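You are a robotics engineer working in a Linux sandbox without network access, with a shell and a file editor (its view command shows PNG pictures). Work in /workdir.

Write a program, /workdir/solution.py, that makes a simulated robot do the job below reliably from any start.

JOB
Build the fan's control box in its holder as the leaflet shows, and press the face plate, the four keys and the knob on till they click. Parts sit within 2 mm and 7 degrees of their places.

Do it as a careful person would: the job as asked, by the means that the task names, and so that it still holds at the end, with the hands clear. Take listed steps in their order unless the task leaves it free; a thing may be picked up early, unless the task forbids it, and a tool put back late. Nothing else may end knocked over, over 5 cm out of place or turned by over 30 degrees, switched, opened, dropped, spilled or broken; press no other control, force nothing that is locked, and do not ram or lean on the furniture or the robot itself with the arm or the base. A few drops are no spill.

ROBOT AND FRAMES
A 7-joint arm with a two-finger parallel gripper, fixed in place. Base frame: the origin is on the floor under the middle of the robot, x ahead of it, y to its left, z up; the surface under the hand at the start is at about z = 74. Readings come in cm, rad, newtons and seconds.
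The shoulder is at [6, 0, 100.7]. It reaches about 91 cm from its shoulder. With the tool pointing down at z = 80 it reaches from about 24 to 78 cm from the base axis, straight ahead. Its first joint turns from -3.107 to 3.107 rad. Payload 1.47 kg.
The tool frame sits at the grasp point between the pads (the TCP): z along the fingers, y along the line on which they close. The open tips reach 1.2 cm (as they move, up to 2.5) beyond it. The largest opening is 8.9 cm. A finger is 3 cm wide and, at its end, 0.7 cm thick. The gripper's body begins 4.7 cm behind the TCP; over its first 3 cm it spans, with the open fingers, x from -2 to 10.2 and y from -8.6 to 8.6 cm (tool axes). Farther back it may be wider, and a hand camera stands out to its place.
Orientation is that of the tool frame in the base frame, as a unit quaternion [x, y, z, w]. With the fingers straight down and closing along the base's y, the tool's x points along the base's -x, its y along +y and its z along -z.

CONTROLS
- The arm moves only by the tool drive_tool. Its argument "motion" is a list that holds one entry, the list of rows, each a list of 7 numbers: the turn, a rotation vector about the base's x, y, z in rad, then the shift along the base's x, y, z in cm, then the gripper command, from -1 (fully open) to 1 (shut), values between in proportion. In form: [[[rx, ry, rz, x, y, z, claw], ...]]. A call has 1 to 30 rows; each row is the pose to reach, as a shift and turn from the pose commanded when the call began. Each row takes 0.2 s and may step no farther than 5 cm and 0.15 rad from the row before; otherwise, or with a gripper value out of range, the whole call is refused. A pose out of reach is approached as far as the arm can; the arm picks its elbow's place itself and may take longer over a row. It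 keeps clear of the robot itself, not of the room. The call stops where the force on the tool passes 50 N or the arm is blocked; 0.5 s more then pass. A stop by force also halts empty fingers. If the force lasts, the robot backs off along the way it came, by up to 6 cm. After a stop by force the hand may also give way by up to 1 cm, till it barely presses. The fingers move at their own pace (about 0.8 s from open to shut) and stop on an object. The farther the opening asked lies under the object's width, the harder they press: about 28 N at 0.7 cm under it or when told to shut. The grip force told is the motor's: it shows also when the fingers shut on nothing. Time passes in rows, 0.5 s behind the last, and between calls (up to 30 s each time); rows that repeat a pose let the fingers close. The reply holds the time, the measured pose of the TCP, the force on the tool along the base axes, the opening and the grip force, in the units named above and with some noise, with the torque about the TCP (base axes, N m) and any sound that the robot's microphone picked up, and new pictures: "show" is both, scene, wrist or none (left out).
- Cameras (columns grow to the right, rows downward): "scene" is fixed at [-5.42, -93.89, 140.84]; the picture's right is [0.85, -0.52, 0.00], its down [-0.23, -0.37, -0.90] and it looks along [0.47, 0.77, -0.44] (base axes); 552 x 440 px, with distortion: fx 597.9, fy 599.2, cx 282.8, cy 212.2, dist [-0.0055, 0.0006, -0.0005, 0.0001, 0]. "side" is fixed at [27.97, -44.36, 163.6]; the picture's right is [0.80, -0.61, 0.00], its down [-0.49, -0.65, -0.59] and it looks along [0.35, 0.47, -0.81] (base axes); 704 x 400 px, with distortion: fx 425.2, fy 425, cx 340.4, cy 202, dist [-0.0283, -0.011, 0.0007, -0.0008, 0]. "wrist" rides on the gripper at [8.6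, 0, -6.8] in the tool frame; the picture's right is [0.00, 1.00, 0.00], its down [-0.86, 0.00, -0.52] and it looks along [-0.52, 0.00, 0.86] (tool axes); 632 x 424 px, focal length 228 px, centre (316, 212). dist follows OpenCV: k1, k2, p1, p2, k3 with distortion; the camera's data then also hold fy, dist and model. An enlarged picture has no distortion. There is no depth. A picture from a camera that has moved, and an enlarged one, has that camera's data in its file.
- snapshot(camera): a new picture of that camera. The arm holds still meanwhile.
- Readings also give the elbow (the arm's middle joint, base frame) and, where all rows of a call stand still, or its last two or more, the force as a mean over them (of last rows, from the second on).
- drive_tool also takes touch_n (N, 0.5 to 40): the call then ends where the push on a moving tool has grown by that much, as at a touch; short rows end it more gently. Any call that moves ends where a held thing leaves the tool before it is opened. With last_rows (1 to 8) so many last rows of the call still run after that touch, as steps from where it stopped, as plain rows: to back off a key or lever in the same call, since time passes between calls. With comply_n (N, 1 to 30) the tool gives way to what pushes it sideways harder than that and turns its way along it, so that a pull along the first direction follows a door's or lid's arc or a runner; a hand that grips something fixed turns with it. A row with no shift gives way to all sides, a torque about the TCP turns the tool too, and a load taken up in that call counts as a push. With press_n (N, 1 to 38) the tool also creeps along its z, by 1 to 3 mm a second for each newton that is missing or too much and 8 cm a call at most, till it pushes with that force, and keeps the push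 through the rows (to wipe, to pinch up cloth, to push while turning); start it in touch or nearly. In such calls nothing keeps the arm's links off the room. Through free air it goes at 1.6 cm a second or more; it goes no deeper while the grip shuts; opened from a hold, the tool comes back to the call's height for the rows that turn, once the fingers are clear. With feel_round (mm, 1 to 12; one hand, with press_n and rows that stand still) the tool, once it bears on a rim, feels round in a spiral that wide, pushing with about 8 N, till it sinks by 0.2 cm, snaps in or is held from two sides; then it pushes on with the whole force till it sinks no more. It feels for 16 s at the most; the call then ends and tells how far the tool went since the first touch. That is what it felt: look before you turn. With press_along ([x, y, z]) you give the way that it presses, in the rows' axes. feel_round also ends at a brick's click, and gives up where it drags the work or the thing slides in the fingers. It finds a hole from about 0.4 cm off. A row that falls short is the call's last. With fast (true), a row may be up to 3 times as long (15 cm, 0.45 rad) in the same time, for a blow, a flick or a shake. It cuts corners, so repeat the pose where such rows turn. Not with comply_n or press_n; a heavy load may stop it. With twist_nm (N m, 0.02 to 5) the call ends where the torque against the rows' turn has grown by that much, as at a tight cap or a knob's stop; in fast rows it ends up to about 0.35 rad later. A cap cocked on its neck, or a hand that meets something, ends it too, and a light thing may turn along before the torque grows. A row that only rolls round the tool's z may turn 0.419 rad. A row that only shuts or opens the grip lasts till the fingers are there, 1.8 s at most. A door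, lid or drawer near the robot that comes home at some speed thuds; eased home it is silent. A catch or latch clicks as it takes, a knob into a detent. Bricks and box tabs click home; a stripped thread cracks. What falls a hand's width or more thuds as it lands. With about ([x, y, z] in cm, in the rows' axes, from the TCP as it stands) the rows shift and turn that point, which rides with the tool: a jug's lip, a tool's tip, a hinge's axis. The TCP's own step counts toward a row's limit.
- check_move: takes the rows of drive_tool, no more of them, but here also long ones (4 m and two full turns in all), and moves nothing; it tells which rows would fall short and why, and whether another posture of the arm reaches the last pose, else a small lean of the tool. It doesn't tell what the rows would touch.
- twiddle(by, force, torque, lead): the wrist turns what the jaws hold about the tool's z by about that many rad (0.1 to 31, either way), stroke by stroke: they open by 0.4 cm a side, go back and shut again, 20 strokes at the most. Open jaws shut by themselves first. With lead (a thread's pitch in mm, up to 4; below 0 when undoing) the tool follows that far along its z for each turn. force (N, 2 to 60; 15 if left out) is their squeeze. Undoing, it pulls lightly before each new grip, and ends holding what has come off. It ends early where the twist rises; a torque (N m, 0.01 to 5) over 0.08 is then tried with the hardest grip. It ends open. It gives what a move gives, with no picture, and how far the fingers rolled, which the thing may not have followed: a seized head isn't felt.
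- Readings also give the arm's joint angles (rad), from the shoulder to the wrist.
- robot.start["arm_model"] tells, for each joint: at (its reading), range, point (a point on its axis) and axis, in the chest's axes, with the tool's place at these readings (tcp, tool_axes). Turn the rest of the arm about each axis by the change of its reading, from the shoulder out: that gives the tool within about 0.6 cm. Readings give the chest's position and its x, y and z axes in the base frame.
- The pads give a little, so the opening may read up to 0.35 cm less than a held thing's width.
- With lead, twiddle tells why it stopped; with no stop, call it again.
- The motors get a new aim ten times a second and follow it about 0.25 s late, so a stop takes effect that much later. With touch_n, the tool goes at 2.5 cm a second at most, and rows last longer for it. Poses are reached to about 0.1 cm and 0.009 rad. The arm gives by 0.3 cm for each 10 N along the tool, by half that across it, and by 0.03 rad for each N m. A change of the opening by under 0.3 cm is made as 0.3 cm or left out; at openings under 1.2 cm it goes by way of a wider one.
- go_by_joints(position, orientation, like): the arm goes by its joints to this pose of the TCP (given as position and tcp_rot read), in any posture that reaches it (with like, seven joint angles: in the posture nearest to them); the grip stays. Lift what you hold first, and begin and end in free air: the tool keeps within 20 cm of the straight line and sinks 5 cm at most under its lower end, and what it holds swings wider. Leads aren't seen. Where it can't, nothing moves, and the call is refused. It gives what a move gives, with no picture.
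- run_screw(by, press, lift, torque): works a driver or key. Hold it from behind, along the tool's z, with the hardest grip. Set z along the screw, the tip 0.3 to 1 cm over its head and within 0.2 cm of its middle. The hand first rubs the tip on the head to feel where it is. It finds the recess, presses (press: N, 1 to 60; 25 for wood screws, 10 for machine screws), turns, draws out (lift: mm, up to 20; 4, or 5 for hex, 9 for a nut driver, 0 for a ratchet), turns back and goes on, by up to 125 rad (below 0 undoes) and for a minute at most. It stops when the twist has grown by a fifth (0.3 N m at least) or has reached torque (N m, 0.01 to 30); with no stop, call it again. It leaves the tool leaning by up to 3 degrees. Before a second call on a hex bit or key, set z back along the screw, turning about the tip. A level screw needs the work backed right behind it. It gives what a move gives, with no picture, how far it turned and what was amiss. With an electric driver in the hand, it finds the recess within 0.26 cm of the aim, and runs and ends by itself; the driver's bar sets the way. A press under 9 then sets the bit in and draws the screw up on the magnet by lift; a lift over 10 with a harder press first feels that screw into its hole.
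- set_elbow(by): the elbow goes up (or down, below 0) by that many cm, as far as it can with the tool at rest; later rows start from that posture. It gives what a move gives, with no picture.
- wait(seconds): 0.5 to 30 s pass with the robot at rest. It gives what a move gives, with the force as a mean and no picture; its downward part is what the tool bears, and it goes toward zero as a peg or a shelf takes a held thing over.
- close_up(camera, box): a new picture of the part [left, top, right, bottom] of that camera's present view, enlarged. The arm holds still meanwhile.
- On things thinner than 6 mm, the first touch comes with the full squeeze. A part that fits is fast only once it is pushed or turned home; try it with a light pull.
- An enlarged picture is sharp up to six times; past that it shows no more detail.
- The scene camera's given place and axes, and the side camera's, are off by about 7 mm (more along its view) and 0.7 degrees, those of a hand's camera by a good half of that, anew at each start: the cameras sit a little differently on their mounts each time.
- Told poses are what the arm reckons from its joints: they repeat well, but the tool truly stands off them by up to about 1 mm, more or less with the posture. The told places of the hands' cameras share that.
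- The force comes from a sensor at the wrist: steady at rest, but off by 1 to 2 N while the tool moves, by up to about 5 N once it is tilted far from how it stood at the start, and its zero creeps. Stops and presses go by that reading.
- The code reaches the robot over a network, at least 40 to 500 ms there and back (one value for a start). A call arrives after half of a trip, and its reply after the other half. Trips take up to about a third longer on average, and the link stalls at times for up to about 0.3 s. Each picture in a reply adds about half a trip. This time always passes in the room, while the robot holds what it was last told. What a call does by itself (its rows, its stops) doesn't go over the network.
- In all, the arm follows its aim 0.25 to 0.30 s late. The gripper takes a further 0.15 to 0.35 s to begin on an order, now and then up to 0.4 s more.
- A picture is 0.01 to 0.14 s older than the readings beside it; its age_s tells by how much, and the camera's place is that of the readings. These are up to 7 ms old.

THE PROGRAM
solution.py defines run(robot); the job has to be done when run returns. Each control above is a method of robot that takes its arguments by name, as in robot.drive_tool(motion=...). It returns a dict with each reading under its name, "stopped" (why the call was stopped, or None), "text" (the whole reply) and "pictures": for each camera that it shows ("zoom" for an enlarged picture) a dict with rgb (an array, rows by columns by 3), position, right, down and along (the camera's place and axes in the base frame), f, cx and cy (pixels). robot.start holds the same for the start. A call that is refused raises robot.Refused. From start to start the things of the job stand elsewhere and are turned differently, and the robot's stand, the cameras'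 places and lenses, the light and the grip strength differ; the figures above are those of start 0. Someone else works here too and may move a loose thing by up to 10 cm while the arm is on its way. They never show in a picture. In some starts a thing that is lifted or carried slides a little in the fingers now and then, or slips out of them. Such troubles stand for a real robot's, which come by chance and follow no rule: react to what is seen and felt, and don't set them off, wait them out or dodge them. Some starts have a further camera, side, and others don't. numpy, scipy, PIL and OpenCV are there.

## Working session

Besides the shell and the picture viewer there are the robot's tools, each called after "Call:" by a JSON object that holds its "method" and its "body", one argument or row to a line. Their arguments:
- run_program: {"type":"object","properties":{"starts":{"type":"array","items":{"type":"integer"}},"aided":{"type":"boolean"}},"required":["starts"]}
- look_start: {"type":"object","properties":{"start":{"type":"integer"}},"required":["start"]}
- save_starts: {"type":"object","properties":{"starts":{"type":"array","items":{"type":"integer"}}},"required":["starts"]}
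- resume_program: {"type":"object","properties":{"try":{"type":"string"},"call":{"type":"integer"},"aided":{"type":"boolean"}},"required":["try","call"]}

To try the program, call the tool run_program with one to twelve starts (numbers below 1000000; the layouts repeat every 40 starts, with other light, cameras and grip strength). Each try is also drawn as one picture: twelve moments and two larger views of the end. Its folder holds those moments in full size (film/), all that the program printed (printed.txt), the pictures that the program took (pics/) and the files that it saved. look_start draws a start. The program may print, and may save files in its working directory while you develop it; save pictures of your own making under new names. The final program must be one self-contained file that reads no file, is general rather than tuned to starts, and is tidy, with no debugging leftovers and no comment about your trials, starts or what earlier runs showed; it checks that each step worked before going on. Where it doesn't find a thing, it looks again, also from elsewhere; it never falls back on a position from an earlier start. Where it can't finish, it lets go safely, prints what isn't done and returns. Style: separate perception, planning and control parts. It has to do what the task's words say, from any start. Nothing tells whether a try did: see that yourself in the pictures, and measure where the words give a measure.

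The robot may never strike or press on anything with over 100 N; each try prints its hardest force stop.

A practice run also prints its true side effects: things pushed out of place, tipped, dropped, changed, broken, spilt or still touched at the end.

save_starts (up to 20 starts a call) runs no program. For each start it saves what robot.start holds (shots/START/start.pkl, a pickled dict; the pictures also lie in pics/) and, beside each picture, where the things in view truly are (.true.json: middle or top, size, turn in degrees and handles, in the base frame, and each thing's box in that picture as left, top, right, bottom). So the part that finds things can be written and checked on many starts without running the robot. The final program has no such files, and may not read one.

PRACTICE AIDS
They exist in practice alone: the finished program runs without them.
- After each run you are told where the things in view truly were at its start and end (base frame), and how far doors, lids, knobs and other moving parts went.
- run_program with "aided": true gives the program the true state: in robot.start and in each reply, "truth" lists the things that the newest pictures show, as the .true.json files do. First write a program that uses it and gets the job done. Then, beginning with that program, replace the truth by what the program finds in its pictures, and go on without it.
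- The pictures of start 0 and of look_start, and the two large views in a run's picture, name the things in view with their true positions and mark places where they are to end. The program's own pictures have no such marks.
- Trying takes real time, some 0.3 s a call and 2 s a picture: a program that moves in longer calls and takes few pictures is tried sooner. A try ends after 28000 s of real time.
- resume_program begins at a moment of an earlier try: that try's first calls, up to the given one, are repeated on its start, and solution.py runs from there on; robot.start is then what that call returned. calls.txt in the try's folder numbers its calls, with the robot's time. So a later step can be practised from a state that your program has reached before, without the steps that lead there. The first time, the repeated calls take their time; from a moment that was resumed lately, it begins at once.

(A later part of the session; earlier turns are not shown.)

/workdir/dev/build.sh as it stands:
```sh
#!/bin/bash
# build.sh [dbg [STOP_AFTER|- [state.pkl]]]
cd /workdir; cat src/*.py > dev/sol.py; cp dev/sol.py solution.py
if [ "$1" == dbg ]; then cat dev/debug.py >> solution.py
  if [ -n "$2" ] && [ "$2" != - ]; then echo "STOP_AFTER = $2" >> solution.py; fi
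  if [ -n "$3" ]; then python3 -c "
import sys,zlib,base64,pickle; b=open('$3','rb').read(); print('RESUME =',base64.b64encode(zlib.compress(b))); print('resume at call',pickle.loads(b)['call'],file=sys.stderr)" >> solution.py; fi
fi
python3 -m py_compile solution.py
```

```bash
cd /workdir && ls runs | sed 's/.*_start//' | sort -n | uniq | tr '\n' ' ' && cat dev/debug.py && cat src/60_job.py
```

```text
0 1 2 3 4 5 6 7 8 9 10 11 12 13 14 15 16 17 18 19 20 21 22 23 24 25 26 27 28 29 30 31 32 33 34 41 42 43 44 45 46 47 48 49 50 51 52 53 54 55 56 57 58 61 66 68 101 

# ---------------------------------------------------------------- development hooks
import os, sys, time, traceback, pickle, base64, zlib
_LOG = open('log.txt', 'w')
_N = dict(call=0, pic=0)
def L(*a):
    print(f'[{_N["call"]}]', *a, file=_LOG); _LOG.flush()
def P(p):
    if abs(p[2, 2]) < 0.75 or p[2, 2] < 0: return f'({p[0,3]:.2f},{p[1,3]:.2f},{p[2,3]:.2f}| up{np.round(p[2,:3], 2)} z{np.round(p[:3,2], 2)})'
    r = rotation_of(p @ turn(z=-yaw_of(p))) / DEG
    return f'({p[0,3]:.3f},{p[1,3]:.3f},{p[2,3]:.3f}|{yaw_of(p)/DEG:.2f}' + (f' t{r[0]:.1f},{r[1]:.1f})' if np.abs(r).max() > .05 else ')')
def PH(p):
    return P(TOOL_DOWN @ p)
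def _kind(shape):
    return next((k for k, s in [*SHAPES.items(), *RACKED.items()] if s is shape), 'hand')
class _Proxy:
    def __init__(s, r): s._r = r; s.start = r.start; s.Refused = r.Refused
    def __getattr__(s, n):
        f = getattr(s._r, n)
        def g(**k):
            _N['call'] += 1
            if _N['call'] > globals().get('CAP', 9999): raise KeyboardInterrupt
            r = f(**k)
            _N['truth'] = r.get('truth') or _N.get('truth')
            if n in ('close_up', 'snapshot') and r.get('truth') and _N.get('job') and _N['job'].load:
                j = _N['job']; T = r['truth']; T = T['things'] if isinstance(T, dict) else T
                want = apply(j.arm.pose @ j.hold, j.load.shape.middle)
                t = min(T, key=lambda t: np.linalg.norm(np.array(t['centre']) - want), default=None)
                if t and np.linalg.norm(np.array(t['centre']) - want) < 2 and j.load.kind in t['name']:
                    L('   TRUTH', t['name'], 'off(tool)', np.round(j.arm.pose[:3, :3].T @ (np.array(t['centre']) - want), 2), 'yaw', t['yaw'], 'tilt', t['tilt'])
            if n == 'go_by_joints': L('   UNWOUND', r['joint angles'])
            if n == 'drive_tool':
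                if 'out of reach' in r['text']: L('   SHORT', r['joint angles'], [l for l in r['text'].splitlines() if 'out of reach' in l][0][:200])
                if r['stopped'] and 'touch' not in r['stopped'] and 'as much' not in r['stopped']: L('   STOP', r['text'][:900].replace('\n', ' | '))
                o = {a: b for a, b in k.items() if a != 'motion'}
                t = r['text']
                snd = [l for l in t.split('\n') if any(w in l.lower() for w in ('sound', 'click', 'thud', 'heard', 'micro'))]
                if o or r['stopped'] or snd or len(k['motion'][0]) <= 3:
                    L('   drive', len(k['motion'][0]), o or '', r['position'], r['tcp_rot'] if len(k['motion'][0]) == 3 else '', 'F', r['force'], 'gap', r['finger_gap'], (r['stopped'] or '')[:200], *snd)
            return r
        return g
_vi = View.__init__
def _vinit(s, picture, tool, gap, mount):
    _vi(s, picture, tool, gap, mount); s.id = _N['call']; s.gap = gap; s.tool0 = tool
View.__init__ = _vinit
_FITS = []
_refine = refine
def refine(shape, pose, views, sigma, others=(), reach=0.15, expected=None, pivot=None):
    fit = _refine(shape, pose, views, sigma, others, reach, expected, pivot)
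    hand = views[0].tool is not views[0].tool0
    _FITS.append(dict(n=len(_FITS), kind=_kind(shape), start=pose, pose=fit.pose, views=[(v.id, v.tool0, v.gap, v.mount) for v in views], hand=hand,
                      sigma=sigma, others=[(_kind(a), b) for a, b in others], reach=reach, expected=expected, support=fit.support, strength=fit.strength,
                      caller=sys._getframe(1).f_code.co_name))
    if _FITS[-1]['caller'] not in ('recognise', 'recognise_fallen', '<genexpr>', '<listcomp>', 'sight_holder', 'fingers'):
        L(f'  fit#{len(_FITS)-1} {_FITS[-1]["caller"]} {_kind(shape)} v{[v.id for v in views]}', (PH if hand else P)(fit.pose), f's{fit.support:.2f}/{fit.strength:.2f}')
    return fit
_recognise = recognise
def recognise(thing, *a, **k):
    fit = _recognise(thing, *a, **k)
    if fit is None: L('  recognise None', f'last #{len(_FITS)-1}'); return
    n = next(f['n'] for f in _FITS[::-1] if f['pose'] is fit.pose)
    L(f'  fit#{n} recognise {thing.name}', P(fit.pose), f's{fit.support:.2f}/{fit.strength:.2f}')
    return fit
_fallen = recognise_fallen
def recognise_fallen(thing, outlines, scene):
    fit = _fallen(thing, outlines, scene)
    if fit is None: L('  fallen None', [v.id for v in outlines.views]); return
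    _FITS.append(dict(_FITS[-1], n=len(_FITS), pose=fit.pose, views=[(v.id, v.tool0, v.gap, v.mount) for v in outlines.views], others=[(_kind(a), b) for a, b in scene.hiding(replace(thing, pose=fit.pose), thing)]))
    c = apply(fit.pose, thing.shape.middle); T = _N.get('truth') or []; T = T['things'] if isinstance(T, dict) else T
    t = min((t for t in T if thing.kind in t['name']), key=lambda t: np.linalg.norm(np.array(t['centre']) - c), default=None)
    L(f'  fit#{len(_FITS)-1} fallen {thing.name} c{np.round(c, 1)} up{np.round(fit.pose[2, :3], 2)} s{fit.strength:.2f}', t and f"true{np.round(np.array(t['centre']) - c, 1)} tilt {t['tilt']}")
    return fit
import random
_drive = Arm.drive
def _dropping(arm, poses, **options):
    if not arm.held or _N.get('drop') is None or options: return _drive(arm, poses, **options)
    if _N['drop'] >= len(poses) - 1:
        _N['drop'] -= len(poses); return _drive(arm, poses, **options)
    k, _N['drop'] = max(_N['drop'], 0), None
    rows = [[*rotation_of(p @ inv(arm.aim)), *(p[:3, 3] - arm.aim[:3, 3]), arm.claw if i < k else arm.claw_for(arm.held + 0.9)] for i, p in enumerate(poses[:k + 4])]
    arm.held = None; arm.take(arm.robot.drive_tool(motion=[np.array(rows).tolist()])); L('   DROPPED', k, arm.reply['position'])
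    raise Slipped('dropped on purpose')
Arm.drive = _dropping
_insert = Builder.insert
def insert(job, step):
    _N['drop'] = None
    if random.random() < globals().get('DROPS', {}).get(step.kind, 0) and _key(step) not in _N.setdefault('dropped', []):
        _N['drop'] = random.choice([0, 1, 2, 3, 4, 5, 6, 8, 10, 13, 16]); _N['dropped'].append(_key(step))
    return _insert(job, step)
Builder.insert = insert
_follow = follow_slide
def follow_slide(shape, hold, *a):
    r = _follow(shape, hold, *a)
    if r is not hold: L('   SLIDE', _kind(shape), np.round(apply(r, shape.middle) - apply(hold, shape.middle), 2), np.round(rotation_of(r @ inv(hold))[1] / DEG, 1))
    return r
_riv = rivet_evidence
def rivet_evidence(thing, view, others):
    r = _riv(thing, view, others); L('   RIVETS', thing.kind, view.id, np.round(thing.pose[2, :3], 1), round(r, 2)); return r
_sits = offset_seen
def offset_seen(thing, *a):
    r = _sits(thing, *a); L('   SEAT', thing.kind, r is not None and np.linalg.norm(r) < .21, np.round((_FITS[-1]['start'] - thing.pose)[:3, 3], 2), round(_FITS[-1]['support'], 2)); return r
def _show(a):
    if isinstance(a, (Thing,)): return a.name
    if isinstance(a, Step): return f'{a.tint} {a.kind} x{a.seat[0,3]}'
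    if isinstance(a, Fit): return f'fit#{next(f["n"] for f in _FITS[::-1] if f["pose"] is a.pose)} {P(a.pose)} s{a.support:.2f}/{a.strength:.2f}'
    if isinstance(a, Grasp): return f'grasp{P(a.tool @ inv(TOOL_DOWN))} w{a.width:.1f} o{a.opening:.1f}' + ('' if isinstance(a.up, tuple) else f' up{np.round(a.up, 1)}')
    if isinstance(a, np.ndarray) and a.shape == (4, 4): return P(a if a[2, 2] > 0 else a @ inv(TOOL_DOWN))
    if isinstance(a, (int, float, str, bool, np.bool_, type(None))): return str(a)
    return ''
def _wrap(cls, name):
    f = getattr(cls, name)
    def g(s, *a, **k):
        L(name, *map(_show, a)); _N['job'] = s
        try:
            r = f(s, *a, **k)
        except Exception as e:
            L(' !', name, type(e).__name__, e)
            if name == 'build_in' and isinstance(e, Stuck) and a[0].kind not in ('case', 'plate'):
                print('SKIP', a[0].kind, e)
                if s.load: s.set_down(s.arm.pose[:3, 3])
                _save(s, _STEPS.index(_key(a[0])) + 1)
                return
            raise
        if r is not None: L(' =', name, _show(r))
        if name == 'calibrate': L('mount', np.round(s.eyes.mount[:3, 3], 3), np.round(rotation_of(s.eyes.mount), 4), 'table', s.scene.table_z)
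        if name in ('build_in', 'take_stock'): _save(s, name == 'build_in' and _STEPS.index(_key(a[0])) + 1 or 0)
        return r
    setattr(cls, name, g)
def _key(step): return (step.kind, step.tint, round(step.seat[0, 3], 2))
_STEPS = [_key(s) for s in leaflet_steps()]
def _save(job, k):
    st = dict(k=k, call=_N['call'], mount=job.eyes.mount, table=job.table, z=job.scene.table_z, claw=job.arm.claw, top=job.scene.top.astype(bool),
              things=[dict(t.__dict__) for t in job.scene.things])
    pickle.dump(st, open(f'state{k:02d}.pkl', 'wb')); L('STATE', k, 'call', _N['call'], 'cpu', round(time.process_time()), 't', job.arm.reply['time'], 'MB', __import__('resource').getrusage(0).ru_maxrss // 1024)
    if k == globals().get('STOP_AFTER'): raise KeyboardInterrupt
_QUIET = ('__init__', 'travel', 'follow_route', 'seat', 'sight', 'check_hold', 'locate_base', 'look_at', 'advance', 'release', 'leads', 'views_round')
for _c in (Worker, Finder, Handler, Builder):
    for _n in [n for n, f in vars(_c).items() if callable(f) and n not in _QUIET and not isinstance(f, staticmethod)]: _wrap(_c, _n)
_run = run
def run(robot):
    np.set_printoptions(suppress=True, linewidth=200)
    if globals().get('RESUME'):
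        st = pickle.loads(zlib.decompress(base64.b64decode(RESUME))); _N['call'] = st['call']
        if 'wrist' not in (robot.start.get('pictures') or {}):
            robot.start['pictures'] = robot.snapshot(camera='wrist')['pictures']; _N['call'] += 1
        def take_stock(job, parts):
            job.scene.top = st.get('top', np.ones((len(Survey.XS), len(Survey.YS))))
            job.eyes.mount, job.table, job.scene.table_z, job.arm.claw = st['mount'], st['table'], st['z'], st['claw']
            job.scene.things = [Thing(**t) for t in st['things']]
            if 'EXPERIMENT' in globals(): EXPERIMENT(job); raise KeyboardInterrupt
        Builder.take_stock = take_stock
        bi = Builder.build_in
        Builder.build_in = lambda job, step: bi(job, step) if _STEPS.index(_key(step)) >= st['k'] else None
    try:
        _run(_Proxy(robot))
    except KeyboardInterrupt:
        pass
    except Exception:
        L(traceback.format_exc()); print(traceback.format_exc()[-100:])
    pickle.dump(_FITS, open('fits.pkl', 'wb'))


# ======================================================================================
# The job
# ======================================================================================

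TABLE_Z = 74.0      # about; the close views of the holder correct it
# Where to try a part that doesn't go in, in the tool's x and y: first along the pads, where the hold is least sure.
INSERT_OFFSETS = ((0, 0), (0.2, 0), (-0.2, 0), (0, 0.17), (0, -0.17), (0.18, 0.17), (-0.18, -0.17), (0.18, -0.17),
                  (-0.18, 0.17))
SURE = 0.64         # the strength of a fit from which on a thing counts as recognised
PLAY = 0.4          # how far the box can shift in its holder, at the most
NARROW = 0.6        # the opening with which the fingers hide least


class Worker:
    """Gets the hand about among the things on the table."""

    def __init__(self, robot):
        self.arm = Arm(robot)
        self.eyes = Eyes(robot, self.arm)
        self.scene = Scene(TABLE_Z)
        self.load = None        # the thing in the hand
        self.hold = None        # its pose in the tool frame

    def follow_route(self, goal):
        bulk = hand_shape(round(self.arm.gap, 1)).body[::3]
        if self.load:
            bulk = np.concatenate([bulk, apply(self.hold, self.load.shape.corners)])
        *way, _ = plan_route(self.scene, self.arm.pose, goal, bulk, self.load)
        if not self.arm.move(*way, step=2.5 if self.load else 3.8):
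            raise Setback('the arm was stopped on its way')
        if way[-1][2, 3] - goal[2, 3] > 0.01 and self.arm.feel_to(goal, 5, 0.5):
            self.arm.move(way[-1])
            raise Setback('something is in the way')

    def unwind(self):
        with suppress(FellShort):
            self.follow_route(home(self.arm.pose))
        self.arm.unwind(home(self.arm.pose))

    def travel(self, goal):
        """Takes the hand over everything to the goal.  The last leg, downward, is by feel."""
        if self.arm.wound and not self.load:
            self.unwind()
        try:
            self.follow_route(goal)
        except FellShort:
            self.unwind()
            self.follow_route(goal)


class Finder(Worker):
    """Finds the things on the table, and finds them again when they have moved."""

    def __init__(self, robot):
        super().__init__(robot)
        self.table = None       # the table's colour
        self.in_vain = 0        # how many searches have failed; each moves the viewpoints of the next

    def overview(self):
        """Wide pictures of the whole table.  Close to the robot the hand is turned aside, or it would hide too much."""
        views = []
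        way, aside = 1 if self.arm.pose[1, 3] > 0 else -1, (0, 1, -1)[self.in_vain % 3]
        rings = (34, 90, (32, -2, -36)), (44, 0, (-42, -10, 22, 54)), (68, 0, (52, 30, 8, -14, -36))
        for radius, twist, bearings in rings:
            for angle in bearings[::way]:
                self.travel(overlook(self.scene, radius + 3 * aside, (angle + 11 * aside) * DEG, 28, twist * DEG))
                views.append(self.eyes.wide())
        return views

    def views_round(self, point):
        """Wide pictures of the table round a point."""
        views = []
        for aside in (-9, 0, 9):
            radius = np.clip(level_distance(point, SHOULDER) - abs(aside) / 2, 40, 68)
            self.travel(overlook(self.scene, radius, bearing(point) + aside / radius, 24))
            views.append(self.eyes.wide())
        return views

    def calibrate(self, guess):
        """Finds the holder exactly, and with it how the camera sits and how high the table is."""
        holder = Thing('holder', 'wood')
        views, poses = [], []
        spot = guess[:3, 3]
        for twist, lean, height, back in ((0, 12, 24, 0), (-90, 12, 24, 0), (0, 0, 18, -8), (90, 12, 24, 0),
                                          (0, 35, 25, 7)):
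            eye = spot + height * UP - back * outward(spot)
            self.travel(camera_pose(eye, bearing(spot) + np.pi + twist * DEG, lean * DEG))
            view = self.eyes.zoom(apply(guess, holder.shape.corners), 2.0)
            fit = sight_holder(view, guess)
            if fit.support > 0.7:
                views.append(view)
                poses.append(fit.pose)
        if len(views) < 3:
            return None
        fingers = []
        for gap in (4.4, NARROW):
            self.arm.open_to(gap)
            fingers.append(self.eyes.zoom(apply(self.arm.pose, corners((-1.6, -3.6, -1.5), (1.6, 3.6, 2.5)))))
< truncated lines 262-439 >
...ind(thing, self.leads(thing, survey, near), self.study)
        self.in_vain += any(thing.pose is None for thing in things)


class Handler(Finder):
    """Picks parts up and sets them down."""

    def __init__(self, robot):
        super().__init__(robot)
        self.grasp = None       # how the load is held

    def look_over(self, thing, goal):
        """Two pictures of the thing with the hand turned as for the grasp.  Tells whether it is still there."""
        high, near = plan_look_over(self.scene, thing, goal, self.arm.gap)
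        self.travel(high)
        others = self.scene.hiding(thing)
        above = self.eyes.zoom(thing.corners, 0.8)
        rough = scan(thing.visible, [thing.pose], [above], 0.2 if thing.racked else 0.35, others, 0.05)[0]
        fit = refine(thing.visible, rough, [above], FLAT, others)
        if fit.support < 0.45:
            return False
        thing.pose = fit.pose
        self.travel(near)
        fit = pinpoint(thing, [above, self.eyes.zoom(thing.corners, 0.8)], others, self.scene.rest_heights(thing))
        thing.pose = fit.pose
        return fit.support > 0.4

    def lower_round(self, thing, grasp):
        """Brings the open fingers down round the thing.  Tells whether they got there."""
        goal = thing.pose @ grasp.tool
        self.arm.move(lifted(goal, self.arm.pose[2, 3] - goal[2, 3]))
        shut, opened = (apply(goal, hand_shape(round(gap, 1)).body)[:, 2].min() for gap in (grasp.width, self.arm.gap))
        bottom = thing.shape.bottom(thing.pose)
        if shut > bottom + 0.12 or bottom > self.scene.table_z + 0.35:
            return not self.arm.feel_to(goal, 3) or self.arm.pose[2, 3] < goal[2, 3] + 0.25
        # A flat thing leaves no room for error, so the table is felt for.
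        if self.arm.feel_to(lifted(goal, 0.5), 3):
            return False
        if self.arm.feel_to(lifted(goal, -0.7), 2, 0.1):
            self.arm.move(lifted(self.arm.pose, opened - shut + 0.04))
        return -0.5 < self.arm.pose[2, 3] - goal[2, 3] < 0.3

    def pick(self, thing, grasp):
        self.arm.open_to(grasp.opening)
        goal = thing.pose @ grasp.tool
        reached = self.look_over(thing, goal) and self.lower_round(thing, grasp)
        if reached:
            self.arm.shut()
        if not reached or not 0.6 * thing.shape.size.min() < self.arm.gap < grasp.width + 0.3:
            self.arm.open_to(grasp.opening)
            self.arm.move(lifted(self.arm.pose, 3), step=1.5)
            thing.lose(thing.pose)
            thing.missed_with += (goal,)
            raise Setback(f'the {thing.name} is not where it was')
        view = self.eyes.zoom(thing.corners, 0.8)
        around = [(shape, inv(view.tool) @ pose) for shape, pose in self.scene.hiding(thing)]
        expected = squared_up(thing, inv(view.tool) @ thing.pose, inv(grasp.tool))
        self.hold = refine(thing.visible, expected, [view.in_hand()], GRIPPED, around).pose
        thing.racked = False
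        self.load, self.grasp, self.arm.held = thing, grasp, self.arm.gap
        self.arm.rise(1.2, 0.4)

    def check_hold(self, widely, *also):
        """Follows a slide of the load in the fingers, in a picture that also shows further points."""
        thing = self.load
        thing.pose = self.arm.pose @ self.hold
        view = self.eyes.zoom(np.concatenate([thing.corners, *also]), 2.5 if also else 1.5)
        self.hold = follow_slide(thing.shape, self.hold, view, self.scene.hiding(thing), widely)
        thing.pose = self.arm.pose @ self.hold
        return view

    def release(self, spare):
        self.load.pose = self.load.right_way_up(self.arm.pose @ self.hold)
        self.load = None
        self.arm.open_to(self.arm.gap + spare)

    def set_down(self, near, suits=None):
        """Stands the load on free table near a point, if possible in a pose that suits what comes next."""
        thing, grasp = self.load, self.grasp
        spots = list(islice(plan_set_down(self.scene, thing, self.hold, grasp, near), 20 if suits else 1))
        if not spots:
            raise Stuck(f'there is no room to put the {thing.name} down')
        spot = next((spot for spot in spots if suits and suits(*self.scene.supposing(thing, thing.right_way_up(spot)))),
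                    spots[0])
        self.scene.shunned.append(apply(spot, thing.shape.middle))
        self.travel(shift(z=2.0) @ spot @ inv(self.hold))
        self.check_hold(True)
        self.arm.move(shift(z=2.0) @ spot @ inv(self.hold))
        self.arm.feel_to(shift(z=-0.8) @ spot @ inv(self.hold), 2, 0.12)
        self.release(1.2)
        thing.pose = resting(thing.pose, thing.shape, [self.scene.table_z])
        self.arm.move(lifted(self.arm.pose, max(3, np.ptp(thing.corners[:, 2]) + 1)), step=1.0)
        if not self.look_again(thing):
            raise Setback(f'the {thing.name} did not stay where it was put')
        self.scene.shunned.pop()

    def push(self, thing, stroke):
        """Shifts a part over the table with the fingers."""
        way = (stroke.end - stroke.start)[:3, 3]
        self.arm.open_to(stroke.gap)
        self.travel(stroke.start)
        if stroke.on_top:
            self.arm.feel_to(shift(z=-0.8) @ stroke.start, 2, 0.1)
            self.arm.move(shift(*way) @ self.arm.pose, step=0.2, press_n=4)
        else:
            self.arm.feel_to(stroke.end, 8, 0.4)
        thing.pose = shift(*(self.arm.pose - stroke.start)[:2, 3]) @ thing.pose
        self.arm.move(shift(*(0.4 * (UP if stroke.on_top else -unit(way)))) @ self.arm.pose)
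        self.arm.rise(3)
        self.arm.open_to(NARROW)
        if not self.study(thing, thing.pose):
            raise Setback(f'the {thing.name} did not go where it was pushed')

    def rearrange(self, thing, step):
        """Rights a part, or moves it or what is in its way, so that it can be grasped for its step."""
        # A bar that leans on its long edge would roll up between the pads, so it is rather pushed flat.
        if thing.kind == 'bar' and abs(thing.pose[2, 1]) > 0.4 and (stroke := plan_push(self.scene, thing)):
            self.push(thing, stroke)
            return
        now = turns_left(thing, face_of(thing.pose))
        for turns in range(now + 1):
            if grasp := plan_any_grasp(self.scene, thing, turns):
                self.pick(thing, grasp)
                self.set_down(thing.centre, lambda scene, moved: plan_any_grasp(scene, moved, turns - 1) if turns
                              else plan_grasp(scene, moved, step))
                return
        stroke = plan_push(self.scene, thing)
        for other in self.scene.neighbours(thing):
            grasp = plan_any_grasp(self.scene, other, turns_left(other, face_of(other.pose)))
            if grasp and (not stroke or plan_any_grasp(self.scene.supposing(other, None)[0], thing, now)):
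                self.pick(other, grasp)
                self.set_down(other.centre + 15 * unit(other.centre - thing.centre))
                return
        if stroke:
            self.push(thing, stroke)
        elif self.scene.wary:
            self.scene.wary = False
        else:
            raise Stuck(f'the {thing.name} cannot be grasped where it lies')


class Builder(Handler):
    """Puts the parts into the box."""

    def seat(self, step):
        return self.scene.the(step.base).pose @ step.seat

    def locate_base(self, step, view, part):
        """Measures anew where the thing that takes the part is, unless the part hides it."""
        if step.kind == 'plate':
            return
        base = self.scene.the(step.base)
        others = [(other.shape, other.pose) for other in self.scene.standing(base) if other.built_in or other is part]
        rough = scan(base.shape, [base.pose], [view], 0.25, others, 0.04)[0]
        fit = refine(base.shape, rough, [view], FLAT, others, 0.1)
        if fit.support > 0.4 and level_distance(fit.pose[:3, 3], self.scene.the('holder').centre) < PLAY:
            base.pose = fit.pose

    def insert(self, step):
        """Lines the load up over its seat and lets it down into it by feel."""
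        thing, across = self.load, self.scene.the(step.base).pose[:3, 1]

        def goal(height):
            return shift(z=height) @ self.seat(step) @ turn(z=self.grasp.seat_turn) @ inv(self.hold)

        high = goal(self.scene.table_z + CRUISE + 0.5 - self.seat(step)[2, 3])
        # The hold is checked beside the holder, where the camera has plain table behind the load.
        beyond = across @ (self.arm.pose - high)[:3, 3] > 0 and across @ high[:3, 0] < 0.5
        self.travel(shift(*((7 if beyond and reachable(shift(*(7 * across)) @ high) else -7) * across)) @ high)
        view = self.check_hold(True)
        if refine(thing.shape, thing.pose, [view], ARM_ERROR, self.scene.hiding(thing), 0.1).support < 0.3:
            raise Setback(f'the {thing.name} is not in the hand as it should be')
        self.travel(goal(step.entry + 0.6))
        for offset in INSERT_OFFSETS:
            self.locate_base(step, self.check_hold(False, apply(self.seat(step), thing.shape.corners)), thing)
            points, aside = apply(self.hold, thing.shape.corners), shift(*offset)
            for _ in range(2):
                self.arm.move(goal(step.entry + 0.3) @ aside)
                if np.abs(apply(self.arm.pose, points) - apply(goal(0) @ aside, points))[:, :2].max() < 0.07:
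                    break
            self.arm.feel_to(goal(-0.35) @ aside, 6, 0.15)
            if self.arm.pose[2, 3] - goal(0)[2, 3] < (step.entry + 0.2 if step.kind == 'knob' else 0.35):
                self.release(0.6)
                self.arm.rise(step.entry + 3)
                return
            self.arm.move(goal(step.entry + 0.6), step=1.0)
        raise Setback(f'the {thing.name} does not go in')

    def press(self, step, thing):
        """Presses a part with the shut fingers, harder and harder, till it clicks."""
        self.arm.shut()
        spot, yaw = ((-0.6, 2.1), 0) if step.kind == 'plate' else ((0, 0), -np.pi / 2)
        goal = self.seat(step) @ shift(*spot, thing.shape.size[2] + tip_reach(0)) @ turn(z=yaw) @ TOOL_DOWN
        self.travel(shift(z=1.4 if step.kind == 'knob' else 0.8) @ goal)
        heard = self.arm.snaps
        for force in (12, 24, 34, 40):
            # The arm gives outward under a push from below, so the stroke leans inward.
            self.arm.feel_to(shift(*(-3.2 * (UP + 0.1 * outward(goal[:3, 3])))) @ goal, force, 0.15)
            self.arm.move(shift(z=0.5) @ goal, step=1.5)
            if self.arm.snaps > heard:
                self.arm.rise(3)
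                return
        raise Stuck(f'the {thing.name} did not click')

    def in_seat(self, step, thing, slack):
        """Whether two pictures out of three, from different sides, show the thing in its seat or up to slack above."""
        base = self.scene.the(step.base)
        within = inv(base.pose) @ thing.pose
        aside = 9 * self.arm.pose[:3, 1]
        votes = []
        for asides in (None, [0], [aside, -aside]):
            view = self.look_at(thing.corners, 2.5, asides) if asides else self.eyes.zoom(thing.corners, 2.5)
            self.locate_base(step, view, thing)
            thing.pose = base.pose @ within
            off = offset_seen(thing, view, self.scene.hiding(thing), slack)
            # The plate may have drawn the case along, unseen.
            votes.append(off is not None and np.linalg.norm(off) < (PLAY if step.kind == 'plate' else 0.21))
            if votes.count(votes[-1]) == 2:
                break
        if votes[-1]:
            thing.pose = shift(*off) @ thing.pose
        return votes[-1]

    def advance(self, step, parts):
        """Does the next thing towards a step.  Tells whether the step is done."""
        thing, grasp = next(((thing, grasp) for thing in parts if (grasp := plan_grasp(self.scene, thing, step))),
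                            (parts[0], None))
        if grasp is None:
            self.rearrange(thing, step)
            return False
        self.pick(thing, grasp)
        heard = self.arm.snaps
        try:
            self.insert(step)
        except Slipped:
            if level_distance((self.arm.pose @ self.hold)[:3, 3], self.seat(step)[:3, 3]) > 0.5:
                raise
            self.load = None
        thing.pose = self.seat(step) @ turn(z=grasp.seat_turn)
        loose = step.snaps and self.arm.snaps == heard
        if not self.in_seat(step, thing, step.entry if loose else 0.0):
            thing.lose(thing.pose)
            raise Setback(f'the {thing.name} is not in its place')
        thing.built_in = True
        if loose:
            self.press(step, thing)
        return True

    def build_in(self, step):
        """Does one step of the leaflet; after a setback it looks round and tries again."""
        parts = [thing for thing in self.scene.loose() if (thing.kind, thing.tint) == (step.kind, step.tint)]
        upset, trouble, self.scene.wary = None, 'it took too many tries', True
        for _ in range(20):
            try:
                if self.load:
                    self.set_down(self.arm.pose[:3, 3])
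                if upset is not None:
                    self.arm.open_to(NARROW)
                    views = self.views_round(upset)
                    self.recheck(views, upset)
                    self.search(views, upset)
                for _ in range(3):
                    if all(thing.pose is None for thing in parts):
                        self.arm.open_to(NARROW)
                        self.search(self.overview(), self.seat(step)[:3, 3] if upset is None else upset)
                upset, known = None, [thing for thing in parts if thing.pose is not None]
                if not known:
                    raise Stuck(f'the {parts[0].name} was not found')
                if self.advance(step, known):
                    return
            except Setback as setback:
                upset, trouble = self.arm.pose[:3, 3] if upset is None else upset, str(setback)
                if self.load and not self.arm.held:
                    self.load.lose(self.arm.pose @ self.hold)
                    self.load = None
        raise Stuck(trouble)

    def withdraw(self):
        """Puts down whatever is held and takes the hand away."""
        with suppress(Stuck, Setback):
            if self.load:
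                self.set_down(self.arm.pose[:3, 3])
        self.follow_route(home(self.arm.pose))


def run(robot):
    builder, steps = Builder(robot), leaflet_steps()
    try:
        builder.take_stock([Thing(step.kind, step.tint) for step in steps if step.kind not in RACKED])
        while steps:
            builder.build_in(steps[0])
            steps.pop(0)
    except (Stuck, Setback, robot.Refused) as trouble:
        print(f'Stopped, as {trouble}.  Not built in:', ', '.join(Thing(step.kind, step.tint).name for step in steps))
    with suppress(Stuck, Setback, robot.Refused):
        builder.withdraw()
```

```bash
cd /workdir && cat src/35_recognising.py src/50_control.py
```

```text
# ======================================================================================
# Perception: close looks
# ======================================================================================

def colour_fits(thing, pose, view, maps):
    """Whether the picture, by its maps of tints, shows the thing's colour where the pose puts it."""
    outside = np.ones(view.rgb.shape[:2], np.float32)
    for low, high in thing.shape.bounds:
        low = low + 2.1 * UP * (thing.kind == 'lamp' and low[2] == 0)     # only its upper end is orange
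        cover(outside, view, apply(pose, corners(low + 0.05, high - 0.05)))
    inside = (outside == 0) & (Survey.open_part(view, None) > 0)
    if not inside.any():
        return False
    if thing.kind == 'key':
        # Glare washes out a key's top, but its rim keeps the colour.
        shares = {tint: maps[tint][inside].mean() for tint in ('red', 'yellow', 'blue')}
        shares['white'] = min(0.08, 0.5 * maps['white'][inside].mean())
        return max(shares, key=shares.get) == thing.tint and shares[thing.tint] > 0.05
    if thing.kind == 'lamp':
        return maps['orange'][inside].mean() > 0.1
    if thing.kind in RACKED and maps[thing.tint][inside].mean() < 0.03:     # an empty slot has the same outline
        return False
    return maps['bare'][inside].mean() < 0.45


def turned_guesses(thing, guess):
    """The poses to try for a thing that the survey has placed roughly."""
    period = thing.symmetry
    if period == 0:
        yaws = [0.0]
    elif thing.shape.size[0] < 5:
        yaws = np.arange(0, period, 7.5 * DEG)
    else:
        yaws = np.add.outer(np.arange(0, period - 0.1, np.pi), np.arange(-4, 5) * 1.5 * DEG).ravel()
    return [spun(guess, yaw, thing.shape.middle) for yaw in yaws]


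def recognise(thing, guesses, view, others, span, maps):
    """The best level fit of the thing to one picture, from guesses that are good to within span, or None."""
    poses = scan(thing.shape, guesses, [view], span, others)[:4]
    if thing.symmetry > np.pi:
        poses += [spun(pose, np.pi, thing.shape.middle) for pose in poses[:2]]
    fits = [refine(thing.shape, pose, [view], FLAT, others, 0.2) for pose in poses]
    fits.sort(key=lambda fit: -fit.strength)
    return next((fit for fit in fits if fit.strength > 0.25 and colour_fits(thing, fit.pose, view, maps)), None)


def reconcile(shape, pose, first, second, others):
    """Carries a fit to a first picture over to a second, and takes out the arm's own error between the two."""
    ray = apply(pose, shape.middle) - first.camera[:3, 3]
    aside = unit(np.cross(ray, (second.camera - first.camera)[:3, 3]))
    steps = lattice(np.arange(-5, 6) * 0.04, np.arange(-5, 6) * 0.03, [0.0])
    moves = steps @ np.array([ray / ray[2], aside, UP])
    best = (rate(shape, pose, moves, [second], others, 0.03) - 0.3 * np.abs(steps[:, 1])).argmax()
    first.told = shift(*(steps[best, 1] * aside)) @ first.told
    return shift(*moves[best]) @ pose


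def evidence(view, thing, known, table):
    """Per pixel, from 1 to -1: whether it shows the thing, or else the table or one of the known things."""
    maps = tints(view, table)

    def looks_like(what):
        return np.max([maps[tint] for tint in (what.tint, *SHEENS.get(what.kind, ()))], 0)

    tinted, glare = looks_like(thing), maps['glare'] * (1 - maps[thing.tint])
    own = np.maximum(maps['any'] * (0.7 - 0.6 * maps['black']), tinted)     # what is black may be its shadow
    backdrop, leaflet = maps['bare'], None
    lid = next((other.corners[:, 2].max() for other in known if other.kind == 'plate' and other.built_in), 0)
    for other in known:
        if other.kind == 'leaflet':
            leaflet = other.pose
            continue
        clear = np.ones(own.shape, np.float32)
        floor = lid if other.built_in and other.kind != 'plate' else 0
        for low, high in other.shape.bounds:
            box = apply(other.pose, corners(low - 0.15, high + 0.15))
            if box[:, 2].max() > floor:
                cover(clear, view, np.maximum(box, (-np.inf, -np.inf, floor)))
        if not clear.all():
            own = np.where(clear, own, tinted)
            backdrop = np.maximum(backdrop, (1 - clear) * np.maximum(looks_like(other), glare))
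    return ((own - backdrop) * Survey.open_part(view, leaflet)).astype(np.float32)


class Outlines:
    """Finds a part in any pose by laying its outline on maps of evidence from several sides."""

    def __init__(self, shape, views, maps, spot, span, floor):
        self.shape, self.views, self.floor = shape, views, floor
        self.grain = max(0.08, np.linalg.norm(shape.size) / 70)
        self.scales = [self.grain / view.pixel_size(spot) for view in views]
        self.maps = [cv2.resize(picture, None, fx=1 / scale, fy=1 / scale, interpolation=cv2.INTER_AREA)
                     for picture, scale in zip(maps, self.scales)]
        line = np.arange(-span, span, 1.2 * self.grain)
        self.centres = lattice(spot[0] + line, spot[1] + line, floor + np.arange(0.15, 6.5, 1.2 * self.grain))
        blurred = [cv2.GaussianBlur(picture, (0, 0), 0.2 * shape.size.min() / self.grain + 1) for picture in self.maps]
        seen = np.mean([picture[cells] for picture, cells in zip(blurred, self.locate())], 0)
        self.centres = self.centres[seen > 0.1]
        self.cells = self.locate()

    def locate(self):
        """Where the centres show in each map."""
        return [tuple(np.clip((view.project(self.centres) + 0.5) / scale, 0, np.array(picture.shape[::-1]) - 1)
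                      .astype(int).T[::-1]) for view, scale, picture in zip(self.views, self.scales, self.maps)]

    def best_place(self, rotation, near, highest=np.inf):
        """For the part so turned and at most so high over the table: the most evidence that it covers (in square
        cm), the turn, and the centre for it."""
        offsets = rotation.apply((self.shape.corners - self.shape.middle) * (1 - 0.8 * self.grain / self.shape.size))
        heights = self.centres[:, 2] + offsets[:, 2].min() - self.floor
        covered = np.where((heights < -0.1) | (heights > highest), -np.inf, 0)
        for view, scale, picture, cells in zip(self.views, self.scales, self.maps, self.cells):
            outline = (view.project(near + offsets) - view.project(near)) / scale
            half = np.abs(outline).max(0).astype(int) + 5
            kernel = np.zeros(2 * half[::-1] + 1, np.float32)
            cv2.fillConvexPoly(kernel, cv2.convexHull(((outline + half) * 16).astype(np.int32)), 1, shift=4)
            # Anything but bare table in a band round the outline speaks against it.
            band, doubt = cv2.dilate(kernel, np.ones((9, 9))) - cv2.dilate(kernel, np.ones((3, 3))), 0.3 * kernel.sum()
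            kernel -= doubt * band / band.sum()
            covered += cv2.filter2D(picture, -1, kernel, borderType=cv2.BORDER_CONSTANT)[cells] - doubt
        return covered.max() * self.grain ** 2 / len(self.views), rotation, self.centres[covered.argmax()]

    def distinct(self, tries, count):
        """The best tries that differ in the room they take up."""
        half = self.shape.size / 2
        box, kept = self.shape.corners - self.shape.middle if self.shape.cylinders else corners(-half, half), []
        for entry in sorted(tries, key=lambda entry: -entry[0]):
            points = entry[1].apply(box) + entry[2]
            if all(np.linalg.norm(points[:, None] - other, axis=2).min(1).max() > 4 * self.grain for _, other in kept):
                kept.append((entry, points))
                if len(kept) == count:
                    break
        return [entry for entry, _ in kept]

    def poses(self):
        """The likeliest poses, each with the evidence that it covers."""
        if not len(self.centres):
            return []
        dice = np.random.default_rng(0)
        level = [[Rotation.from_matrix((turn(z=yaw) @ aligning(face, UP))[:3, :3]) for yaw in np.arange(30) * 6 * DEG]
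                 for face in np.eye(3)]
        near = np.median(self.centres, 0)
        turns = [*sum(level, []), *Rotation.from_quat(dice.normal(size=(900, 4)))]
        tries = [self.best_place(rotation, near) for rotation in turns]
        for count, spread in ((36, 9 * DEG), (20, 5 * DEG), (12, 2.5 * DEG)):
            tries = [max((self.best_place(Rotation.from_rotvec(step) * rotation, centre)
                          for step in [np.zeros(3), *dice.normal(0, spread, (14, 3))]), key=lambda entry: entry[0])
                     for _, rotation, centre in self.distinct(tries, count)]
        # A shadow can make a tilted pose cover more than the true one, so each way of lying flat gets its chance.
        tries = self.distinct(tries, 6)
        for turns in level:
            tries += self.distinct([self.best_place(rotation, near, 0.25) for rotation in turns], 1)
        return [(covered, shift(*centre) @ turn(*rotation.as_rotvec()) @ shift(*-self.shape.middle))
                for covered, rotation, centre in self.distinct(tries, 9) if covered > 0]


def recognise_fallen(thing, outlines, scene):
    """The best fit of the thing in any pose to the views of the outlines, or None."""
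    shape, views, rated = thing.shape, outlines.views, []
    tries = outlines.poses()
    for (covered, rough), flip in product(tries, FLIPS.get(thing.kind, (0 * UP, X))):
        moved = replace(thing, pose=shape.flipped(rough, flip))
        others = scene.hiding(moved, thing)
        for reach in (3 * outlines.grain, 0.12):
            moved.pose = thing.right_way_up(refine(shape, moved.pose, views, FREE, others, reach).pose)
        may_lean = thing.kind == 'key' or scene.touching(moved, thing)
        options = [(-0.06 if may_lean else -0.3, moved.pose)]
        rest = resting(moved.pose, shape, scene.ledges(moved, thing))
        if slant_of(moved.pose) < 20 * DEG and abs(shape.bottom(rest) - shape.bottom(shape.levelled(moved.pose))) < 0.4:
            options.append((0.0, refine(shape, rest, views, LEVEL, others).pose))
        for bonus, pose in options:
            if scene.possible(thing, pose):
                fits = [refine(shape, pose, [view], ARM_ERROR, others, 0.08) for view in views]
                fit = Fit(pose, *np.mean([(fit.support, fit.strength, fit.detail) for fit in fits], 0))
                rated.append((fit.merit + bonus + covered / tries[0][0], fit))
    return max(rated, key=lambda entry: entry[0], default=(0, None))[1]


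def rivet_evidence(thing, view, others):
    """How much more silvery a picture is where the pose puts the rivets than where they would be the other way up."""
    pose, eye = refine(thing.shape, thing.pose, [view], ARM_ERROR, others, 0.1).pose, view.camera[:3, 3]
    red, blue, _ = chroma(view.rgb)
    face, around = np.sign(apply(inv(pose), eye)[1]) * thing.shape.high[1], np.array([-0.08, 0, 0.08])
    silver = []
    for height in (RIVET_Z, thing.shape.middle[2], thing.shape.size[2] - RIVET_Z):
        points = apply(pose, lattice(np.add.outer(RIVETS[thing.kind], around).ravel(), [face], height + around))
        for other, where in [(view.hand, view.tool), *others]:
            points = points[~other.hides(apply(inv(where), eye), apply(inv(where), points))]
        columns, rows = np.clip(view.project(points), 0, view.size - 1).astype(int).T
        silver.append((blue - red)[rows, columns].mean() if len(points) else np.nan)
    here, there = np.nan_to_num(np.array(silver[::2]) - silver[1], nan=0.2)     # a hidden place may have them
    return here - there


def sight_holder(view, guess):
    """The holder's pose in a picture whose camera may be off its told place by a centimetre or so."""
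    holder = SHAPES['holder']
    ray = guess[:3, 3] - view.camera[:3, 3]

    def guesses(pose, depths, yaws):
        return [shift(*(ray / ray[2] * depth)) @ pose @ turn(z=yaw * DEG) for depth, yaw in product(depths, yaws)]

    rough = scan(holder, guesses(guess, np.arange(-2, 2.1, 0.5), np.arange(-4, 4.1, 2)), [view], 2.6, step=0.2)[0]
    fits = []
    for pose in scan(holder, guesses(rough, np.arange(-1.5, 1.6, 0.25), (-1, 0, 1)), [view], 0.9, step=0.09)[:6]:
        for reach in (0.3, 0.15):
            fit = refine(holder, pose, [view], UNCALIBRATED, reach=reach)
            pose = fit.pose
        fits.append(fit)
    return max(fits, key=lambda fit: fit.strength)


def resting(pose, shape, heights):
    """The pose without its slant, on the nearest of the heights."""
    level = shape.levelled(pose)
    return shape.on(level, min(heights, key=lambda height: abs(height - shape.bottom(level))))


def pinpoint(thing, views, others, heights):
    """The exact pose from views that differ by a shift of the hand: at rest on one of the heights, or leaning."""
    shape = thing.visible
    loose = refine(shape, reconcile(shape, thing.pose, *views, others), views, FREE, others, 0.15)
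    if (sunk := min(heights) - thing.shape.bottom(loose.pose)) > 0.15:
        ray = apply(loose.pose, shape.middle) - views[-1].camera[:3, 3]
        loose = refine(shape, shift(*(sunk * ray / ray[2])) @ loose.pose, views, LEVEL, others, 0.1)
    level, rest = shape.levelled(loose.pose), resting(loose.pose, thing.shape, heights)
    flat = refine(shape, level, views, LEVEL, others, 0.1, rest)
    leaning = slant_of(loose.pose) > 1.5 * DEG or abs(level[2, 3] - rest[2, 3]) > 0.25
    margin = 0.05 if slant_of(thing.pose) < 3 * DEG else -0.03     # in favour of what was seen before
    return loose if leaning and loose.strength > flat.strength + margin else flat


def squared_up(thing, found, planned):
    """A grasped thing's pose in the tool frame, given that the fingers centre it and turn it flush."""
    middle = thing.shape.middle
    x, _, z = apply(found, middle) - apply(planned, middle)
    return nudged(planned, np.array([x, 0, z, 0, rotation_of(found @ inv(planned))[1], 0]), middle)


def follow_slide(shape, hold, view, others, widely):
    """A held thing's pose in the tool frame: it may have sunk between the pads and turned about them."""
    others = [(other, inv(view.tool) @ pose) for other, pose in others]
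    view = view.in_hand()
    pinch = np.clip(apply(inv(hold), (0, 0, tip_reach(view.gap) - 0.6)), shape.low, shape.high)
    rough = hold
    if widely:
        bite = np.clip(tip_reach(view.gap) - apply(hold, shape.corners)[:, 2].min(), 0.9, 1.8)
        moves = lattice(np.arange(-8, 9) * 0.05, [0.0], np.arange(-7, 7) * 0.05)
        step = min(2 * DEG, 0.08 / np.linalg.norm(shape.corners - pinch, axis=1).max())
        pitches, rated = np.arange(-round(14 * DEG / step), round(14 * DEG / step) + 1) * step, []
        for sunk, pitch in product(np.arange(0, bite, 0.7), pitches):
            pose = nudged(hold, np.array([0, 0, sunk, 0, pitch, 0]), pinch)
            scores = rate(shape.creased(), pose, moves, [view], others, 0.05)
            scores -= np.minimum(np.abs(moves + sunk * UP), 0.6) @ (0.25, 0, 0.1)
            rated.append((scores.max() - 0.3 * abs(pitch), shift(*moves[scores.argmax()]) @ pose))
        rough = max(rated, key=lambda entry: entry[0])[1]
    sunk = apply(rough, pinch)[2] - apply(hold, pinch)[2]
    slid = refine(shape, rough, [view], SLID, others, 0.1, shift(z=sunk) @ hold if sunk > 0.45 else hold, pinch).pose
    # One camera hardly sees a move along its line of sight, so only a move across it counts as a slide.
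    before, after = (view.project(apply(pose, shape.corners)) for pose in (hold, slid))
    return slid if np.abs(after - before).max() * view.pixel_size(apply(hold, pinch)) > 0.12 else hold


def offset_seen(thing, view, others, slack):
    """How far to the side of its pose the picture shows the thing, which may be up to slack higher; or None."""
    line = np.arange(-17, 18) * 0.04
    moves = lattice(line, line, np.arange(0, slack + 0.05, 0.1))
    scores = rate(thing.shape.creased(), thing.pose, moves, [view], others, 0.04)
    best = moves[(scores - 0.15 * np.linalg.norm(moves[:, :2], axis=1)).argmax()]
    fit = refine(thing.shape, shift(*best) @ thing.pose, [view], LEVEL, others, 0.1)
    return best[:2] if fit.support > 0.4 else None


class Eyes:
    """Takes the wrist camera's pictures."""

    def __init__(self, robot, arm):
        self.robot, self.arm = robot, arm
        self.mount = np.eye(4)
        self.frame = self.view(robot.start, 'wrist').in_hand()

    def view(self, reply, name):
        self.arm.listen(reply)
        return View(reply['pictures'][name], self.arm.pose, self.arm.gap, self.mount)

    def wide(self):
        return self.view(self.robot.snapshot(camera='wrist'), 'wrist')

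    def zoom(self, points, margin=0.5):
        """An enlarged picture that holds the points and margin (cm) round them."""
        local = apply(inv(self.arm.pose @ self.frame.told @ self.mount), points)
        spots, size = self.frame.pixels(local), self.frame.size
        border = margin * self.frame.f / max(local[:, 2].min(), 5)
        low, high = np.clip(spots.min(0) - border, 0, size), np.clip(spots.max(0) + border, 0, size)
        half = size / 2 * np.clip(((high - low) / size).max(), 1 / 6, 0.9)
        middle = np.clip((low + high) / 2, half, size - half)
        box = [int(round(value)) for value in (*(middle - half), *(middle + half))]
        return self.view(self.robot.close_up(camera='wrist', box=box), 'zoom')


# ======================================================================================
# Control
# ======================================================================================

class Slipped(Setback):
    """What was held has left the fingers."""


class FellShort(Setback):
    """The arm's posture didn't let it reach a pose."""


class Arm:
    """Drives the tool and keeps its latest readings."""

    def __init__(self, robot):
        self.robot = robot
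        self.reply = robot.start
        self.aim = self.pose    # the commanded pose, from which rows count
        self.claw = self.claw_for(self.gap)
        self.held = None        # the opening on what is held
        self.snaps = 0          # how many have been heard

    @staticmethod
    def claw_for(gap):
        return float(np.clip(1 - 2 * gap / WIDEST, -1, 1))

    @property
    def pose(self):
        pose = shift(*self.reply['position'])
        pose[:3, :3] = Rotation.from_quat(self.reply['tcp_rot']).as_matrix()
        return pose

    @property
    def gap(self):
        return max(self.reply['finger_gap'], 0.0)

    @property
    def wound(self):
        """Whether the upper arm or the forearm has rolled far round."""
        joints = self.reply['joint angles']
        return abs(joints[2]) > 1.0 or abs(joints[4]) > 1.7

    def listen(self, reply):
        self.snaps += any(line.startswith('heard') and 'snap' in line for line in reply['text'].splitlines())

    def take(self, reply):
        self.reply = reply
        self.aim = self.pose
        self.listen(reply)
        if self.held and (self.gap < 0.5 * self.held or 'left the tool' in (reply['stopped'] or '')):
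            self.held = None
            raise Slipped('it slipped out of the fingers')

    def drive(self, poses, **options):
        """One call through the poses.  Tells whether it ran to its end."""
        rows = [[*rotation_of(pose @ inv(self.aim)), *(pose[:3, 3] - self.aim[:3, 3]), self.claw] for pose in poses]
        self.take(self.robot.drive_tool(motion=[np.array(rows).tolist()], **options))
        if self.reply['stopped']:
            return False
        miss = inv(self.pose) @ poses[-1]
        if 'out of reach' in self.reply['text'] and np.linalg.norm([*miss[:3, 3], *10 * rotation_of(miss)]) > 0.2:
            raise FellShort('the arm could not reach')
        if np.linalg.norm(self.reply['force']) > 4 and np.linalg.norm(miss[:3, 3]) > 0.1:
            self.aim = poses[-1]     # the arm is bent by a push
        return True

    def move(self, *goals, step=3.8, **options):
        """Goes through the goals in straight lines.  Tells whether nothing stopped it."""
        poses = [pose for start, goal in zip((self.aim, *goals), goals) for pose in between(start, goal, step)]
        poses += [goals[-1]] * 2     # the arm settles meanwhile
        return all(self.drive(poses[first:first + 28], **options) for first in range(0, len(poses), 28))

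    def unwind(self, pose):
        """Goes by the joints to a pose in free air, with the elbow up and the wrist straight."""
        self.take(self.robot.go_by_joints(position=pose[:3, 3].tolist(),
                                          orientation=Rotation.from_matrix(pose[:3, :3]).as_quat().tolist(),
                                          like=[float(bearing(pose[:3, 3])), -0.2, 0.0, 2.1, 0.0, 1.2, 0.0]))

    def rise(self, height, step=1.5):
        return self.move(shift(z=height) @ self.pose, step=step)

    def feel_to(self, goal, force, step=0.3):
        """Goes towards the goal till it touches something.  Tells whether it did."""
        return not self.move(goal, step=step, touch_n=force)

    def open_to(self, gap):
        self.claw, self.held = self.claw_for(gap), None
        self.drive([self.aim])

    def shut(self):
        self.open_to(0.0)
```

```bash
cd /workdir && cp solution.py dev/final_c_candidate.py && dev/build.sh dbg && echo "DROPS={'knob':1,'key':0.5,'lamp':0.6,'timer':0.5,'stem':0.3}" >> solution.py && tail -2 solution.py
```

```text
    pickle.dump(_FITS, open('fits.pkl', 'wb'))
DROPS={'knob':1,'key':0.5,'lamp':0.6,'timer':0.5,'stem':0.3}
```

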